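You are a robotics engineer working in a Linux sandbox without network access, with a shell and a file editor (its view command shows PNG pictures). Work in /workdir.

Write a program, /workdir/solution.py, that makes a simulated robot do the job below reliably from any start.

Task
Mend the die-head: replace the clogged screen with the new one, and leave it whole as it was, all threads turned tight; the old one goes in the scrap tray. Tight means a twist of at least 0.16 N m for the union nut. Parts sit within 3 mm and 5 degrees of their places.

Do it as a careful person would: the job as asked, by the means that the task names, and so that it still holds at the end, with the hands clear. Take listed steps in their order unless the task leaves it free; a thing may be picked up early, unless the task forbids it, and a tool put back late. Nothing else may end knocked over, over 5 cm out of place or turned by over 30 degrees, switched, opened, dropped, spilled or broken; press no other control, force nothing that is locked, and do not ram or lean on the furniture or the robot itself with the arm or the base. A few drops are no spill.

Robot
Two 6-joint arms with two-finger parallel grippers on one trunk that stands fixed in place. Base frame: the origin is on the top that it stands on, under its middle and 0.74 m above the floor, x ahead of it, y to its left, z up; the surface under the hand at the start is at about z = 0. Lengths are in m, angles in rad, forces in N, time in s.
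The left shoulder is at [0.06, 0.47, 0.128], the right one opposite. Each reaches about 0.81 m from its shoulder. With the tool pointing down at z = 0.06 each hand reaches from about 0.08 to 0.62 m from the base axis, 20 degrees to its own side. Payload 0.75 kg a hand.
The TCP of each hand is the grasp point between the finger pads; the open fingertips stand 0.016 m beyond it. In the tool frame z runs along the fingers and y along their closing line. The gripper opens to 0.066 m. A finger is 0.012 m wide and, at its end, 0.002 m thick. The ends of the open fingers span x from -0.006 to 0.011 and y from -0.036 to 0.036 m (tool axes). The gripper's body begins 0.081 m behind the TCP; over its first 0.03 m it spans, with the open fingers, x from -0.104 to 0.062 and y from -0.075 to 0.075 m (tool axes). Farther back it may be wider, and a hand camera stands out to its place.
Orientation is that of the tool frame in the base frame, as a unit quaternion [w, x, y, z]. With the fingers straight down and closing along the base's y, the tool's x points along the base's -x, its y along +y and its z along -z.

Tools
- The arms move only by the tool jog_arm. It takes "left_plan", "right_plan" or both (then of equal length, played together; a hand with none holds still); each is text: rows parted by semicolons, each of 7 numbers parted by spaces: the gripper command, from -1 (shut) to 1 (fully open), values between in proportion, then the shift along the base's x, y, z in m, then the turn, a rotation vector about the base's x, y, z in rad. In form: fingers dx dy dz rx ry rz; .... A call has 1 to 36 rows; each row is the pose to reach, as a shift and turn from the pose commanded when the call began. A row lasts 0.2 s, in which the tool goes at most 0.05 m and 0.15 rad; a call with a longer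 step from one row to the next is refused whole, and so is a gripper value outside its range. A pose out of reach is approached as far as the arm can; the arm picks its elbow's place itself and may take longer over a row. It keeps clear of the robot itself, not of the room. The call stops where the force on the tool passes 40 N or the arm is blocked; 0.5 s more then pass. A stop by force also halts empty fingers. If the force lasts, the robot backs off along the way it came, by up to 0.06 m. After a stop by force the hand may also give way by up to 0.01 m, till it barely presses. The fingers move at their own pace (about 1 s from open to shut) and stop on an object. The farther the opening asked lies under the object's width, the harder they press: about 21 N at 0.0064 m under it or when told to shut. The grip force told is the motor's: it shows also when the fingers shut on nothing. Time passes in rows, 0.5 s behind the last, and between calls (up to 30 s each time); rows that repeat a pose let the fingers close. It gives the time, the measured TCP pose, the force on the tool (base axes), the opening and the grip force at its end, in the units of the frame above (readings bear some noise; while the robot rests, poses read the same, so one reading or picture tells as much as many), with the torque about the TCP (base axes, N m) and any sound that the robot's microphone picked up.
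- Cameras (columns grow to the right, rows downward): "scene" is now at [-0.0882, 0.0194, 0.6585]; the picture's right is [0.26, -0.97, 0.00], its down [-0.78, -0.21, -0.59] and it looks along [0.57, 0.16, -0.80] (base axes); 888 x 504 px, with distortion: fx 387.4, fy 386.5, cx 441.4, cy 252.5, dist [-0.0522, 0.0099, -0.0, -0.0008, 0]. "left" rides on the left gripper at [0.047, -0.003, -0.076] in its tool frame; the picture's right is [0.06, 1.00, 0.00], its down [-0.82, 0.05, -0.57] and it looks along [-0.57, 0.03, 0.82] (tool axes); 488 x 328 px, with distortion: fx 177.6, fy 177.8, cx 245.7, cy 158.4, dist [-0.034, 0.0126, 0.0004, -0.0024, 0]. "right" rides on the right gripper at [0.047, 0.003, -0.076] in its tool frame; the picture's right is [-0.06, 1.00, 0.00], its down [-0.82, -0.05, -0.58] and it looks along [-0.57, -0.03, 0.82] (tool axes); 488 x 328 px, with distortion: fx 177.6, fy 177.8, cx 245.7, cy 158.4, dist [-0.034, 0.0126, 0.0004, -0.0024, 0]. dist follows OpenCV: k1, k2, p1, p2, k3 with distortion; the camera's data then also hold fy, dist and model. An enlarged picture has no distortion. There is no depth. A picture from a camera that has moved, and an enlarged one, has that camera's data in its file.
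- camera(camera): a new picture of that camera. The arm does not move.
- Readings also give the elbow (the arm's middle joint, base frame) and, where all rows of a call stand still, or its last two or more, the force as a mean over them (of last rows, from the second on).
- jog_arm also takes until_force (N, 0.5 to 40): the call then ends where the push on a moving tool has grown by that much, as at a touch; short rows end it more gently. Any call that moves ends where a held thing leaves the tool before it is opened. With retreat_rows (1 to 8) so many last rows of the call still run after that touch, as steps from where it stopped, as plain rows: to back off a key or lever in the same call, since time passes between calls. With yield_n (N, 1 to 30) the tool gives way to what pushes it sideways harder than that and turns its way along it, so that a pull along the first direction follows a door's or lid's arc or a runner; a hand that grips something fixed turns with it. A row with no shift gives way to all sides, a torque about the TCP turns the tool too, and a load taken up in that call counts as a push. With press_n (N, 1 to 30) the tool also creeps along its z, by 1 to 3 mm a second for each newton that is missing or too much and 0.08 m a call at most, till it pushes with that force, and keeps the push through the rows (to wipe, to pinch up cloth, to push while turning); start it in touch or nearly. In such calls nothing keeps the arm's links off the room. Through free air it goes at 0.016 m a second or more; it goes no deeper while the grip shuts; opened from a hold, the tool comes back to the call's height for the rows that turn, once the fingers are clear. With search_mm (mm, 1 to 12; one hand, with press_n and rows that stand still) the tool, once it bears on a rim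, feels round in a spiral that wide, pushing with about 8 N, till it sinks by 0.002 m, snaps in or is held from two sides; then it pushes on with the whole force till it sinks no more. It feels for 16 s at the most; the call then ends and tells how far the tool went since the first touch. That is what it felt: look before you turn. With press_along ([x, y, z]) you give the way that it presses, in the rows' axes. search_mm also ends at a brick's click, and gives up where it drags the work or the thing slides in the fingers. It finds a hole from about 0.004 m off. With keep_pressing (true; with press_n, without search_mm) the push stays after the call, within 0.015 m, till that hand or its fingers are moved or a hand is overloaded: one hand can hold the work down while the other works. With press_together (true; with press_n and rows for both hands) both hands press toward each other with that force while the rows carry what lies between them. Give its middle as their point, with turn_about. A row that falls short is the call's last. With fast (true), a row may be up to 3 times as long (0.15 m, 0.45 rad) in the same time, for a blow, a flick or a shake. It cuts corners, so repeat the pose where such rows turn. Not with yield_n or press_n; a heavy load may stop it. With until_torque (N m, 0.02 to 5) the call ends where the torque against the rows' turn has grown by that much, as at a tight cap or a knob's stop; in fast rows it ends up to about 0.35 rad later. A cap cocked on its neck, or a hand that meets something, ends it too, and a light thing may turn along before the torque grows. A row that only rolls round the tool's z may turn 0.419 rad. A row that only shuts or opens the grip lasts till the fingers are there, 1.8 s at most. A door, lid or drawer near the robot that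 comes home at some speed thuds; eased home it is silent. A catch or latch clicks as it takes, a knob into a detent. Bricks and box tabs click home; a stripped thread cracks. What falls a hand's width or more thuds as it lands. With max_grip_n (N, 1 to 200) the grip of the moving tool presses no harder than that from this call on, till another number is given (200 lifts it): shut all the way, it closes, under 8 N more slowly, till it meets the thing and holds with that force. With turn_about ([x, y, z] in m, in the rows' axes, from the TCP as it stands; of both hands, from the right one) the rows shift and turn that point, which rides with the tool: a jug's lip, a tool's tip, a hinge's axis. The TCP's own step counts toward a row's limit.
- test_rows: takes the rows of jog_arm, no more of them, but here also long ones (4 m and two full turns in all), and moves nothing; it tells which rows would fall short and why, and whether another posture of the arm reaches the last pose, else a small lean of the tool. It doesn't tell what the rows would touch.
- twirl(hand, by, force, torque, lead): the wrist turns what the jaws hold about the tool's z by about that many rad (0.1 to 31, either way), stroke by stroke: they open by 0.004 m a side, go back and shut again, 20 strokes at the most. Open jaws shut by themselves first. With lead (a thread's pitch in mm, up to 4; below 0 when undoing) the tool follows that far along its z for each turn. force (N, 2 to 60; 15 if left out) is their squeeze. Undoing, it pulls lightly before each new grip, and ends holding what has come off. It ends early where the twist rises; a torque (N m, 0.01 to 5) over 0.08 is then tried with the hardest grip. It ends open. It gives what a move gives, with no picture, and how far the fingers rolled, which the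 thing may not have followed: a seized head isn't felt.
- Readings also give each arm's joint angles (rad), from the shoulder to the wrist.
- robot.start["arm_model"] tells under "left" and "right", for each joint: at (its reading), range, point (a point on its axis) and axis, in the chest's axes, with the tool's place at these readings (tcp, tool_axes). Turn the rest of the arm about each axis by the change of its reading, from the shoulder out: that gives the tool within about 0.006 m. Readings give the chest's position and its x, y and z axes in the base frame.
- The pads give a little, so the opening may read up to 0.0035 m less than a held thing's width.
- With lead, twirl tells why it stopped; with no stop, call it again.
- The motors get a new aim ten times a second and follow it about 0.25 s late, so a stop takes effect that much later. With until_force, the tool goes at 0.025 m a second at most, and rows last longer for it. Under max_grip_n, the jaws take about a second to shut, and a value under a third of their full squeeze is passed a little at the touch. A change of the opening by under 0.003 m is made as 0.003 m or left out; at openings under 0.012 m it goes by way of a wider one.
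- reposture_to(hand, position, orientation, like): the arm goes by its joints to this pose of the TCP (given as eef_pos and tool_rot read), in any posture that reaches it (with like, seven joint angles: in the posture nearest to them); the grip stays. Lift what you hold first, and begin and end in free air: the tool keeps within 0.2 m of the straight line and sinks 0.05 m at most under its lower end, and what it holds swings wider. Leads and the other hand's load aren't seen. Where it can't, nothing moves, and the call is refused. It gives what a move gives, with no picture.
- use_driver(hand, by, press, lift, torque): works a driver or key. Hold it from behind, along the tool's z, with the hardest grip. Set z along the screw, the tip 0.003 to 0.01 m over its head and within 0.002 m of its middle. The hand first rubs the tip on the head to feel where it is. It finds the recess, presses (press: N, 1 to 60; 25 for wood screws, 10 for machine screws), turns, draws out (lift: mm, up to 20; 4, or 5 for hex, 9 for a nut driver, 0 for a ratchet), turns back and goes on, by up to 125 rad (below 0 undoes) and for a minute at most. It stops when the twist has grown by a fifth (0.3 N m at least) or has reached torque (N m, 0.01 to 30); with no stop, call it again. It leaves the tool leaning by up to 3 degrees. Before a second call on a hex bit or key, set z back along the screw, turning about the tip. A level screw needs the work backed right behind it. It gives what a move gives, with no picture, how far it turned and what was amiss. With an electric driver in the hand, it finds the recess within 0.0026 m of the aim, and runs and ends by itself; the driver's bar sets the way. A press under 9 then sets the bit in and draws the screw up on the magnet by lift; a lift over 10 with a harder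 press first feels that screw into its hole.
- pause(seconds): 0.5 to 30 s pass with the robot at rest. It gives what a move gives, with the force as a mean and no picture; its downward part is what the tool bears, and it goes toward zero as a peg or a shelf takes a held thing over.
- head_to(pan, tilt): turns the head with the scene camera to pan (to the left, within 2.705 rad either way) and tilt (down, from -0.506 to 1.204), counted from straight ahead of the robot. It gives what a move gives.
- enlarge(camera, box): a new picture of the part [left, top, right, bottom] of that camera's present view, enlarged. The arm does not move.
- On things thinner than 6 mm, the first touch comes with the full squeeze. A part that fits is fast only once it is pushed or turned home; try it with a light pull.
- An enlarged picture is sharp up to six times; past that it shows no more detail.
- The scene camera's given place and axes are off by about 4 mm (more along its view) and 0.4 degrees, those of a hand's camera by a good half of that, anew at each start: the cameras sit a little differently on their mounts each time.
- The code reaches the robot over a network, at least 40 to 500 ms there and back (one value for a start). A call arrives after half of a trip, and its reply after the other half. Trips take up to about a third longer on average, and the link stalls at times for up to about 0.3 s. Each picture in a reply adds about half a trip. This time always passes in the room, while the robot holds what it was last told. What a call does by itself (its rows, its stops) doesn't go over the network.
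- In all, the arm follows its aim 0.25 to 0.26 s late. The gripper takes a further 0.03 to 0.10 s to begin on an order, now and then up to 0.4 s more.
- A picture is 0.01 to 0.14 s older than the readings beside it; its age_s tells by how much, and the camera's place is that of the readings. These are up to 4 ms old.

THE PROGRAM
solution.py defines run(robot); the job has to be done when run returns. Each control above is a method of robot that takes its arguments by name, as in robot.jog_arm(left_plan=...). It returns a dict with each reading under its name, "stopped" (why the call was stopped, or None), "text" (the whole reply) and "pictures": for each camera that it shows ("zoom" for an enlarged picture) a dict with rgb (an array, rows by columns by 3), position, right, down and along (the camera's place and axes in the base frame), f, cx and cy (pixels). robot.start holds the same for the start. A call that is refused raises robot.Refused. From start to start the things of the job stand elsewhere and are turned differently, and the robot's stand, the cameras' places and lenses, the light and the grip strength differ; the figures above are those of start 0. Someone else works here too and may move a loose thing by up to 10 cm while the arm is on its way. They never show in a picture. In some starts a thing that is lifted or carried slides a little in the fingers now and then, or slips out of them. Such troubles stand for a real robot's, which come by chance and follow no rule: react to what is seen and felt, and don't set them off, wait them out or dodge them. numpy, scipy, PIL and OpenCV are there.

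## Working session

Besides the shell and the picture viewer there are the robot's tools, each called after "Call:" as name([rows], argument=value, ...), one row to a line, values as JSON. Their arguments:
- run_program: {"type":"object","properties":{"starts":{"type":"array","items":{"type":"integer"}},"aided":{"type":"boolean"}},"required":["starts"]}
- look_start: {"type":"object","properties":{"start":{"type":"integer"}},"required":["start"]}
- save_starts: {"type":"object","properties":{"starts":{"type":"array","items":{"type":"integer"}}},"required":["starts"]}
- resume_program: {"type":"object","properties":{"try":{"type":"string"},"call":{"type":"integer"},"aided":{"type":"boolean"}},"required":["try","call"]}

Start 0 reads:
t: 0.0
left_eef_pos: [0.1889, 0.7042, 0.2992]
left_tool_rot: [-0.005, -0.002, 1.0, -0.009]
left_contact_force: [0.1, -0.5, -0.2]
left_torque: [0.03, 0.02, 0.01]
left_opening: 0.0659
left_gripper_force: 0.1
left_joint angles: [-1.068, -0.265, 0.0, 1.614, -0.002, 1.813, -1.066]
left_elbow: [0.05, 0.451, 0.4331]
right_eef_pos: [0.2858, -0.0233, 0.2311]
right_tool_rot: [-0.006, -0.004, 1.0, -0.01]
right_contact_force: [-0.5, 0.2, -0.5]
right_torque: [0.03, -0.01, 0.03]
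right_opening: 0.0659
right_gripper_force: 0.1
right_joint angles: [1.103, 0.602, 0.0, 0.665, 0.002, 1.897, 1.093]
right_elbow: [0.1589, -0.275, 0.3409]
chest position: [-0.0, -0.0, 0.1279]
chest axes: [[1.0, -0.0004, 0.0], [0.0004, 1.0, 0.0], [0.0, 0.0, 1.0]]
head pan, tilt: [0.264, 0.934]
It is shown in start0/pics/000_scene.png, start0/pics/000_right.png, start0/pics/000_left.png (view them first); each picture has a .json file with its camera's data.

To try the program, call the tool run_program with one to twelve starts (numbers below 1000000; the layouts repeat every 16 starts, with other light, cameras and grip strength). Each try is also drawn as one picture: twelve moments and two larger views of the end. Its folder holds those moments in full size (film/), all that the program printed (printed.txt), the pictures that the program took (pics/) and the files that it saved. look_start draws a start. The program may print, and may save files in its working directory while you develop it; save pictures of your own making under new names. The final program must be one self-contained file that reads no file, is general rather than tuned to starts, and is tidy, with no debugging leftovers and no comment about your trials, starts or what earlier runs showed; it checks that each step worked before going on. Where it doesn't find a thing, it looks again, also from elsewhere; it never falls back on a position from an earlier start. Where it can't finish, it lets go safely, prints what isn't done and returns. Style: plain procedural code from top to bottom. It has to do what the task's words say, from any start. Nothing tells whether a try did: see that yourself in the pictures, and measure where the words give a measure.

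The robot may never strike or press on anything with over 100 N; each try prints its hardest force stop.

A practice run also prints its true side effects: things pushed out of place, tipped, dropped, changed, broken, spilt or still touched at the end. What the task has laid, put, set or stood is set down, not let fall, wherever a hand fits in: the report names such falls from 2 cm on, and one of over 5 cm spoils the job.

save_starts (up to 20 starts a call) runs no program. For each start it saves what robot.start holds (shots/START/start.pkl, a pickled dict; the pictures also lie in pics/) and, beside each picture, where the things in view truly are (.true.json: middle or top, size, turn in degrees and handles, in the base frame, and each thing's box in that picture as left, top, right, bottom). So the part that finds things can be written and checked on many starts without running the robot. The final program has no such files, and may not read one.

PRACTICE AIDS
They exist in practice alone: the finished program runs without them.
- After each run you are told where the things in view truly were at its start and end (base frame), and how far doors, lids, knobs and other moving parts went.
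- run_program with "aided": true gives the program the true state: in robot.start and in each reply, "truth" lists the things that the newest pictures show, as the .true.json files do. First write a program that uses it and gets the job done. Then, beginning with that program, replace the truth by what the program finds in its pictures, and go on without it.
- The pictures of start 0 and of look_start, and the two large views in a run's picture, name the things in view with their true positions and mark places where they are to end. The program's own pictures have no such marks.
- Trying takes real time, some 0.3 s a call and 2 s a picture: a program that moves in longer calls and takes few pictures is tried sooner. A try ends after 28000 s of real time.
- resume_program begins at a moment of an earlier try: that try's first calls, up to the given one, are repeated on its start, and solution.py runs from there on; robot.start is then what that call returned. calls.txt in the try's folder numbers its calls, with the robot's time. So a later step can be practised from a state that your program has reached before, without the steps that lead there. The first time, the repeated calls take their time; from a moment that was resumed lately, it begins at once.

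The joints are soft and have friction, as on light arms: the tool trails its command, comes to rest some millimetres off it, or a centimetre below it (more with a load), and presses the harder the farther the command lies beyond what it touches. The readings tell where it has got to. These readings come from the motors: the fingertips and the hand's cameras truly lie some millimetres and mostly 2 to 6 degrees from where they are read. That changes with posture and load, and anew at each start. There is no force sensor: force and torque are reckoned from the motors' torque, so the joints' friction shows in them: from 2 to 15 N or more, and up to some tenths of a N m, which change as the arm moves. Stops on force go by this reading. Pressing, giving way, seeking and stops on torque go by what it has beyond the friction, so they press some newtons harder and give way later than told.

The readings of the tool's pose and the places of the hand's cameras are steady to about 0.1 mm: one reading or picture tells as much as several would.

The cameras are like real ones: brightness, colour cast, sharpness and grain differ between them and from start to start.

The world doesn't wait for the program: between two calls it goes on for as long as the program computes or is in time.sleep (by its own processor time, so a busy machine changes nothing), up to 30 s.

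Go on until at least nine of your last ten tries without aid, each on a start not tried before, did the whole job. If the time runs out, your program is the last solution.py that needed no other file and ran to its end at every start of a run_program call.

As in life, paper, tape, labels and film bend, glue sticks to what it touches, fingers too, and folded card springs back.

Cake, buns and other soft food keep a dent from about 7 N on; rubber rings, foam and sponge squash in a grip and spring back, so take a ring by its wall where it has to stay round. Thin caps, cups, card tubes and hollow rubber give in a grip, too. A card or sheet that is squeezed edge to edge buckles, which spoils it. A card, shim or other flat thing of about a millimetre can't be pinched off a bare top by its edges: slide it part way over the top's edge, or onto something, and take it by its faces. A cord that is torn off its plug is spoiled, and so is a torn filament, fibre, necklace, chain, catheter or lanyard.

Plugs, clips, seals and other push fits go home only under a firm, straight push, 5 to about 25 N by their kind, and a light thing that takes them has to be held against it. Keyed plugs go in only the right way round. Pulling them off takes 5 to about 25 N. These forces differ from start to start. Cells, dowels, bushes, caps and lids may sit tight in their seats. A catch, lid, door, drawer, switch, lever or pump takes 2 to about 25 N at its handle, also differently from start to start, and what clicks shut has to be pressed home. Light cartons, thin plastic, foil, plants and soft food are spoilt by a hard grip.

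```bash
cd /workdir; ls -laR . | head -50; cat start0/pics/*.json; nproc; free -g; python3 -c "import cv2, scipy, numpy; print(cv2.__version__, scipy.__version__, numpy.__version__)"
```

```text
.:
total 16
drwxr-xr-x  4 agent agent 4096 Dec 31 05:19 .
drwxr-xr-x 22 root  root  4096 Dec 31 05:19 ..
drwxr-xr-x  2 agent agent 4096 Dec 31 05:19 pics
drwxr-xr-x  3 agent agent 4096 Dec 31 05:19 start0

./pics:
total 8
drwxr-xr-x 2 agent agent 4096 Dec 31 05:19 .
drwxr-xr-x 4 agent agent 4096 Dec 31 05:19 ..

./start0:
total 12
drwxr-xr-x 3 agent agent 4096 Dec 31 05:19 .
drwxr-xr-x 4 agent agent 4096 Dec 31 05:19 ..
drwxr-xr-x 2 agent agent 4096 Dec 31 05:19 pics

./start0/pics:
total 1000
drwxr-xr-x 2 agent agent   4096 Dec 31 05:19 .
drwxr-xr-x 3 agent agent   4096 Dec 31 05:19 ..
-rw-r--r-- 1 agent agent    275 Jan  1  1970 000_left.json
-rw-r--r-- 1 agent agent 181997 Jan  1  1970 000_left.png
-rw-r--r-- 1 agent agent    275 Jan  1  1970 000_right.json
-rw-r--r-- 1 agent agent 249014 Jan  1  1970 000_right.png
-rw-r--r-- 1 agent agent    275 Jan  1  1970 000_scene.json
-rw-r--r-- 1 agent agent 567423 Jan  1  1970 000_scene.png
{"position": [0.142, 0.7028, 0.3758], "right": [-0.0621, 0.9979, -0.017], "down": [0.8228, 0.0609, 0.5651], "along": [0.5649, 0.0211, -0.8249], "f": 177.6, "cx": 245.7, "cy": 158.4, "fy": 177.8, "dist": [-0.034, 0.0126, 0.0004, -0.0024, 0], "model": "radial", "age_s": 0.035}{"position": [0.2403, -0.019, 0.3065], "right": [0.0508, 0.9985, -0.0209], "down": [0.8236, -0.03, 0.5664], "along": [0.5649, -0.046, -0.8239], "f": 177.6, "cx": 245.7, "cy": 158.4, "fy": 177.8, "dist": [-0.034, 0.0126, 0.0004, -0.0024, 0], "model": "radial", "age_s": 0.038}{"position": [-0.0882, 0.0194, 0.6585], "right": [0.2608, -0.9654, 0.0], "down": [-0.7759, -0.2096, -0.595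], "along": [0.5744, 0.1552, -0.8038], "f": 387.4, "cx": 441.4, "cy": 252.5, "fy": 386.5, "dist": [-0.0522, 0.0099, -0.0, -0.0008, 0], "model": "radial", "age_s": 0.024}2
               total        used        free      shared  buff/cache   available
Mem:               3           0           3           0           0           3
Swap:              0           0           0
4.12.0 1.16.1 2.3.5
```

View /workdir/start0/pics/000_scene.png

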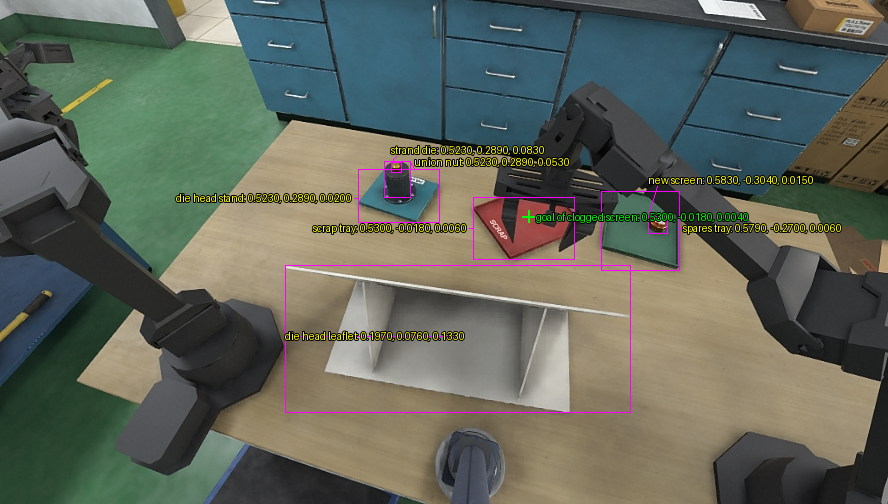

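View /workdir/start0/pics/000_right.png

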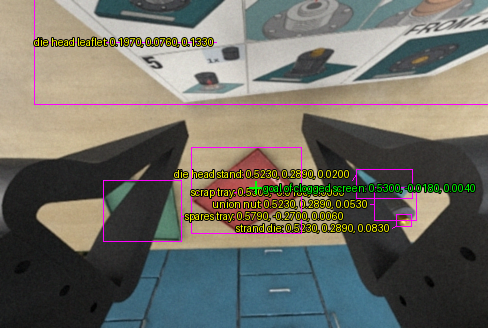

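View /workdir/start0/pics/000_left.png

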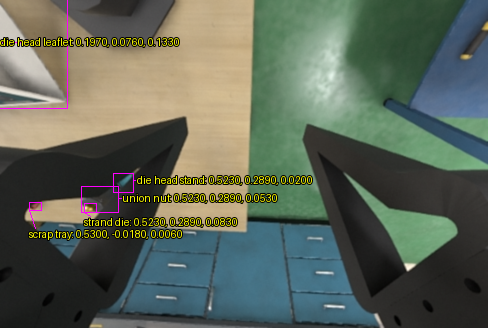

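Call:
save_starts(starts=[0,1,2,3,4,5,6,7,8,9,10,11,12,13,14,15])

```text
shots/0: start.pkl, pics/000_scene.true.json, pics/000_right.true.json, pics/000_left.true.json
shots/1: start.pkl, pics/000_scene.true.json, pics/000_right.true.json, pics/000_left.true.json
shots/2: start.pkl, pics/000_scene.true.json, pics/000_right.true.json, pics/000_left.true.json
shots/3: start.pkl, pics/000_scene.true.json, pics/000_right.true.json, pics/000_left.true.json
shots/4: start.pkl, pics/000_scene.true.json, pics/000_right.true.json, pics/000_left.true.json
shots/5: start.pkl, pics/000_scene.true.json, pics/000_right.true.json, pics/000_left.true.json
shots/6: start.pkl, pics/000_scene.true.json, pics/000_right.true.json, pics/000_left.true.json
shots/7: start.pkl, pics/000_scene.true.json, pics/000_right.true.json, pics/000_left.true.json
shots/8: start.pkl, pics/000_scene.true.json, pics/000_right.true.json, pics/000_left.true.json
shots/9: start.pkl, pics/000_scene.true.json, pics/000_right.true.json, pics/000_left.true.json
shots/10: start.pkl, pics/000_scene.true.json, pics/000_right.true.json, pics/000_left.true.json
shots/11: start.pkl, pics/000_scene.true.json, pics/000_right.true.json, pics/000_left.true.json
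shots/12: start.pkl, pics/000_scene.true.json, pics/000_right.true.json, pics/000_left.true.json
shots/13: start.pkl, pics/000_scene.true.json, pics/000_right.true.json, pics/000_left.true.json
shots/14: start.pkl, pics/000_scene.true.json, pics/000_right.true.json, pics/000_left.true.json
shots/15: start.pkl, pics/000_scene.true.json, pics/000_right.true.json, pics/000_left.true.json
```

```bash
cd /workdir; ls -la shots/0 shots/0/pics; cat shots/0/pics/000_scene.true.json; echo; python3 -c "
import pickle
s=pickle.load(open('shots/0/start.pkl','rb'))
for k,v in s.items():
    if k=='pictures':
        for c,p in v.items(): print(c,{a:(b if a!='rgb' else b.shape) for a,b in p.items()})
    else: print(k,':',v)
"
```

```text
shots/0:
total 2268
drwxr-xr-x  3 agent agent    4096 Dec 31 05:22 .
drwxr-xr-x 18 agent agent    4096 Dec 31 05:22 ..
drwxr-xr-x  2 agent agent    4096 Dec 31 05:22 pics
-rw-r--r--  1 agent agent 2308126 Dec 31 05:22 start.pkl

shots/0/pics:
total 1032
drwxr-xr-x 2 agent agent   4096 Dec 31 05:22 .
drwxr-xr-x 3 agent agent   4096 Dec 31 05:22 ..
-rw-r--r-- 1 agent agent    275 Jan  1  1970 000_left.json
-rw-r--r-- 1 agent agent 180940 Jan  1  1970 000_left.png
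-rw-r--r-- 1 agent agent   1245 Jan  1  1970 000_left.true.json
-rw-r--r-- 1 agent agent    275 Jan  1  1970 000_right.json
-rw-r--r-- 1 agent agent 252499 Jan  1  1970 000_right.png
-rw-r--r-- 1 agent agent   1279 Jan  1  1970 000_right.true.json
-rw-r--r-- 1 agent agent    275 Jan  1  1970 000_scene.json
-rw-r--r-- 1 agent agent 582982 Jan  1  1970 000_scene.png
-rw-r--r-- 1 agent agent   1309 Jan  1  1970 000_scene.true.json
{"time_s": 0.0, "things": [{"name": "die head stand", "centre": [0.523, 0.289, 0.02], "size": [0.15, 0.13, 0.039], "yaw": 82.0, "tilt": 0, "foot_top_z": [0.0, 0.039], "box": [358, 169, 439, 222]}, {"name": "new screen", "centre": [0.583, -0.304, 0.015], "size": [0.038, 0.038, 0.021], "yaw": -24.0, "tilt": 0, "foot_top_z": [0.004, 0.025], "box": [648, 216, 667, 233]}, {"name": "strand die", "centre": [0.523, 0.289, 0.083], "size": [0.038, 0.038, 0.034], "yaw": 82.0, "tilt": 0, "foot_top_z": [0.066, 0.1], "box": [391, 162, 401, 172]}, {"name": "union nut", "centre": [0.523, 0.289, 0.053], "size": [0.055, 0.055, 0.062], "yaw": 82.0, "tilt": 0, "foot_top_z": [0.022, 0.084], "box": [384, 161, 410, 197]}, {"name": "scrap tray", "top": [0.53, -0.018, 0.004], "size": [0.15, 0.19], "yaw": -139.0}, {"name": "die head leaflet", "centre": [0.197, 0.076, 0.133], "size": [0.42, 0.193, 0.265], "yaw": 96.0, "tilt": 0, "foot_top_z": [0.0, 0.265], "box": [285, 265, 630, 412]}, {"name": "scrap tray", "centre": [0.53, -0.018, 0.006], "size": [0.16, 0.2, 0.012], "yaw": -139.0, "tilt": 0, "foot_top_z": [0.0, 0.012], "box": [473, 197, 574, 259]}, {"name": "spares tray", "centre": [0.579, -0.27, 0.006], "size": [0.16, 0.2, 0.012], "yaw": 85.0, "tilt": 0, "foot_top_z": [0.0, 0.012], "box": [601, 191, 679, 270]}]}
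stopped : None
text : t: 0.0
left_eef_pos: [0.1889, 0.7042, 0.2992]
left_tool_rot: [-0.005, -0.002, 1.0, -0.009]
left_contact_force: [0.1, -0.5, -0.2]
left_torque: [0.03, 0.02, 0.01]
left_opening: 0.0659
left_gripper_force: 0.1
left_joint angles: [-1.068, -0.265, 0.0, 1.614, -0.002, 1.813, -1.066]
left_elbow: [0.05, 0.451, 0.4331]
right_eef_pos: [0.2858, -0.0233, 0.2311]
right_tool_rot: [-0.006, -0.004, 1.0, -0.01]
right_contact_force: [-0.5, 0.2, -0.5]
right_torque: [0.03, -0.01, 0.03]
right_opening: 0.0659
right_gripper_force: 0.1
right_joint angles: [1.103, 0.602, 0.0, 0.665, 0.002, 1.897, 1.093]
right_elbow: [0.1589, -0.275, 0.3409]
chest position: [-0.0, -0.0, 0.1279]
chest axes: [[1.0, -0.0004, 0.0], [0.0004, 1.0, 0.0], [0.0, 0.0, 1.0]]
head pan, tilt: [0.264, 0.934]
t : 0.0
left_eef_pos : [0.1889, 0.7042, 0.2992]
left_tool_rot : [-0.005, -0.002, 1.0, -0.009]
left_contact_force : [0.1, -0.5, -0.2]
left_torque : [0.03, 0.02, 0.01]
left_opening : 0.0659
left_gripper_force : 0.1
left_joint angles : [-1.068, -0.265, 0.0, 1.614, -0.002, 1.813, -1.066]
left_elbow : [0.05, 0.451, 0.4331]
right_eef_pos : [0.2858, -0.0233, 0.2311]
right_tool_rot : [-0.006, -0.004, 1.0, -0.01]
right_contact_force : [-0.5, 0.2, -0.5]
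right_torque : [0.03, -0.01, 0.03]
right_opening : 0.0659
right_gripper_force : 0.1
right_joint angles : [1.103, 0.602, 0.0, 0.665, 0.002, 1.897, 1.093]
right_elbow : [0.1589, -0.275, 0.3409]
chest position : [-0.0, -0.0, 0.1279]
chest axes : [[1.0, -0.0004, 0.0], [0.0004, 1.0, 0.0], [0.0, 0.0, 1.0]]
head pan, tilt : [0.264, 0.934]
scene {'position': array([-0.0882,  0.0194,  0.6585]), 'right': array([ 0.2608, -0.9654,  0.    ]), 'down': array([-0.7759, -0.2096, -0.595 ]), 'along': array([ 0.5744,  0.1552, -0.8038]), 'f': 387.4, 'cx': 441.4, 'cy': 252.5, 'fy': 386.5, 'dist': array([-0.0522,  0.0099, -0.    , -0.0008,  0.    ]), 'model': 'radial', 'age_s': 0.024, 'rgb': (504, 888, 3)}
right {'position': array([ 0.2403, -0.019 ,  0.3065]), 'right': array([ 0.0508,  0.9985, -0.0209]), 'down': array([ 0.8236, -0.03  ,  0.5664]), 'along': array([ 0.5649, -0.046 , -0.8239]), 'f': 177.6, 'cx': 245.7, 'cy': 158.4, 'fy': 177.8, 'dist': array([-0.034 ,  0.0126,  0.0004, -0.0024,  0.    ]), 'model': 'radial', 'age_s': 0.038, 'rgb': (328, 488, 3)}
left {'position': array([0.142 , 0.7028, 0.3758]), 'right': array([-0.0621,  0.9979, -0.017 ]), 'down': array([0.8228, 0.0609, 0.5651]), 'along': array([ 0.5649,  0.0211, -0.8249]), 'f': 177.6, 'cx': 245.7, 'cy': 158.4, 'fy': 177.8, 'dist': array([-0.034 ,  0.0126,  0.0004, -0.0024,  0.    ]), 'model': 'radial', 'age_s': 0.035, 'rgb': (328, 488, 3)}
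arm_model : {'left': {'at': [-1.06779, -0.26546, 0.00017, 1.61478, -0.00122, 1.8134, -1.0657], 'range': [[-3.05433, 3.05433], [-1.81514, 1.22173], [0.0, 0.0], [0.03491, 3.10669], [-3.05433, 3.05433], [-1.8326, 2.19911], [-3.05433, 3.05433]], 'point': [[0.06, 0.47, -0.048], [0.06, 0.47, 0.0], [0.06, 0.47, 0.0], [0.0498, 0.4514, 0.3052], [0.1438, 0.6223, 0.3491], [0.1908, 0.7078, 0.371], [0.1897, 0.7059, 0.2663]], 'axis': [[0.0, 0.0, -1.0], [-0.8762, 0.482, 0.0], [0.0, 0.0, 0.0], [-0.8762, 0.482, 0.0], [-0.4703, -0.8548, -0.2196], [-0.8763, 0.4818, 0.0012], [0.0113, 0.018, 0.9998]], 'slides': [False, False, False, False, False, False, False], 'tcp': [0.1887, 0.7042, 0.1713], 'tool_axes': [[-0.9999, -0.0031, 0.0106], [-0.0033, 0.9998, -0.018], [-0.0105, -0.018, -0.9998]]}, 'right': {'at': [1.10252, 0.60249, 0.0, 0.66549, 0.00157, 1.89735, 1.09258], 'range': [[-3.05433, 3.05433], [-1.81514, 1.22173], [0.0, 0.0], [0.03491, 3.10669], [-3.05433, 3.05433], [-1.8326, 2.19911], [-3.05433, 3.05433]], 'point': [[0.06, -0.47, -0.048], [0.06, -0.47, 0.0], [0.06, -0.47, 0.0], [0.1589, -0.2745, 0.2135], [0.245, -0.1042, 0.2731], [0.2881, -0.019, 0.3029], [0.2869, -0.0212, 0.1982]], 'axis': [[0.0, 0.0, 1.0], [-0.8923, 0.4514, 0.0], [0.0, 0.0, 0.0], [-0.8923, 0.4514, 0.0], [0.4308, 0.8517, 0.2982], [-0.8925, 0.451, 0.0015], [-0.012, -0.0206, -0.9997]], 'slides': [False, False, False, False, False, False, False], 'tcp': [0.2858, -0.0231, 0.1032], 'tool_axes': [[-0.9999, -0.0096, 0.0114], [-0.0098, 0.9997, -0.0205], [-0.0112, -0.0206, -0.9997]]}}
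```

```bash
cd /workdir; mkdir -p my; python3 -c "
from PIL import Image
for b in range(4):
    W=Image.new('RGB',(888*2,504*2))
    for i in range(4):
        im=Image.open(f'shots/{b*4+i}/pics/000_scene.png'); print(im.size)
        W.paste(im,((i%2)*888,(i//2)*504))
    W.save(f'my/sheet{b}.png')
"
```

```text
(888, 504)
(888, 504)
(888, 504)
(888, 504)
(888, 504)
(888, 504)
(888, 504)
(888, 504)
(888, 504)
(888, 504)
(888, 504)
(888, 504)
(888, 504)
(888, 504)
(888, 504)
(888, 504)
```

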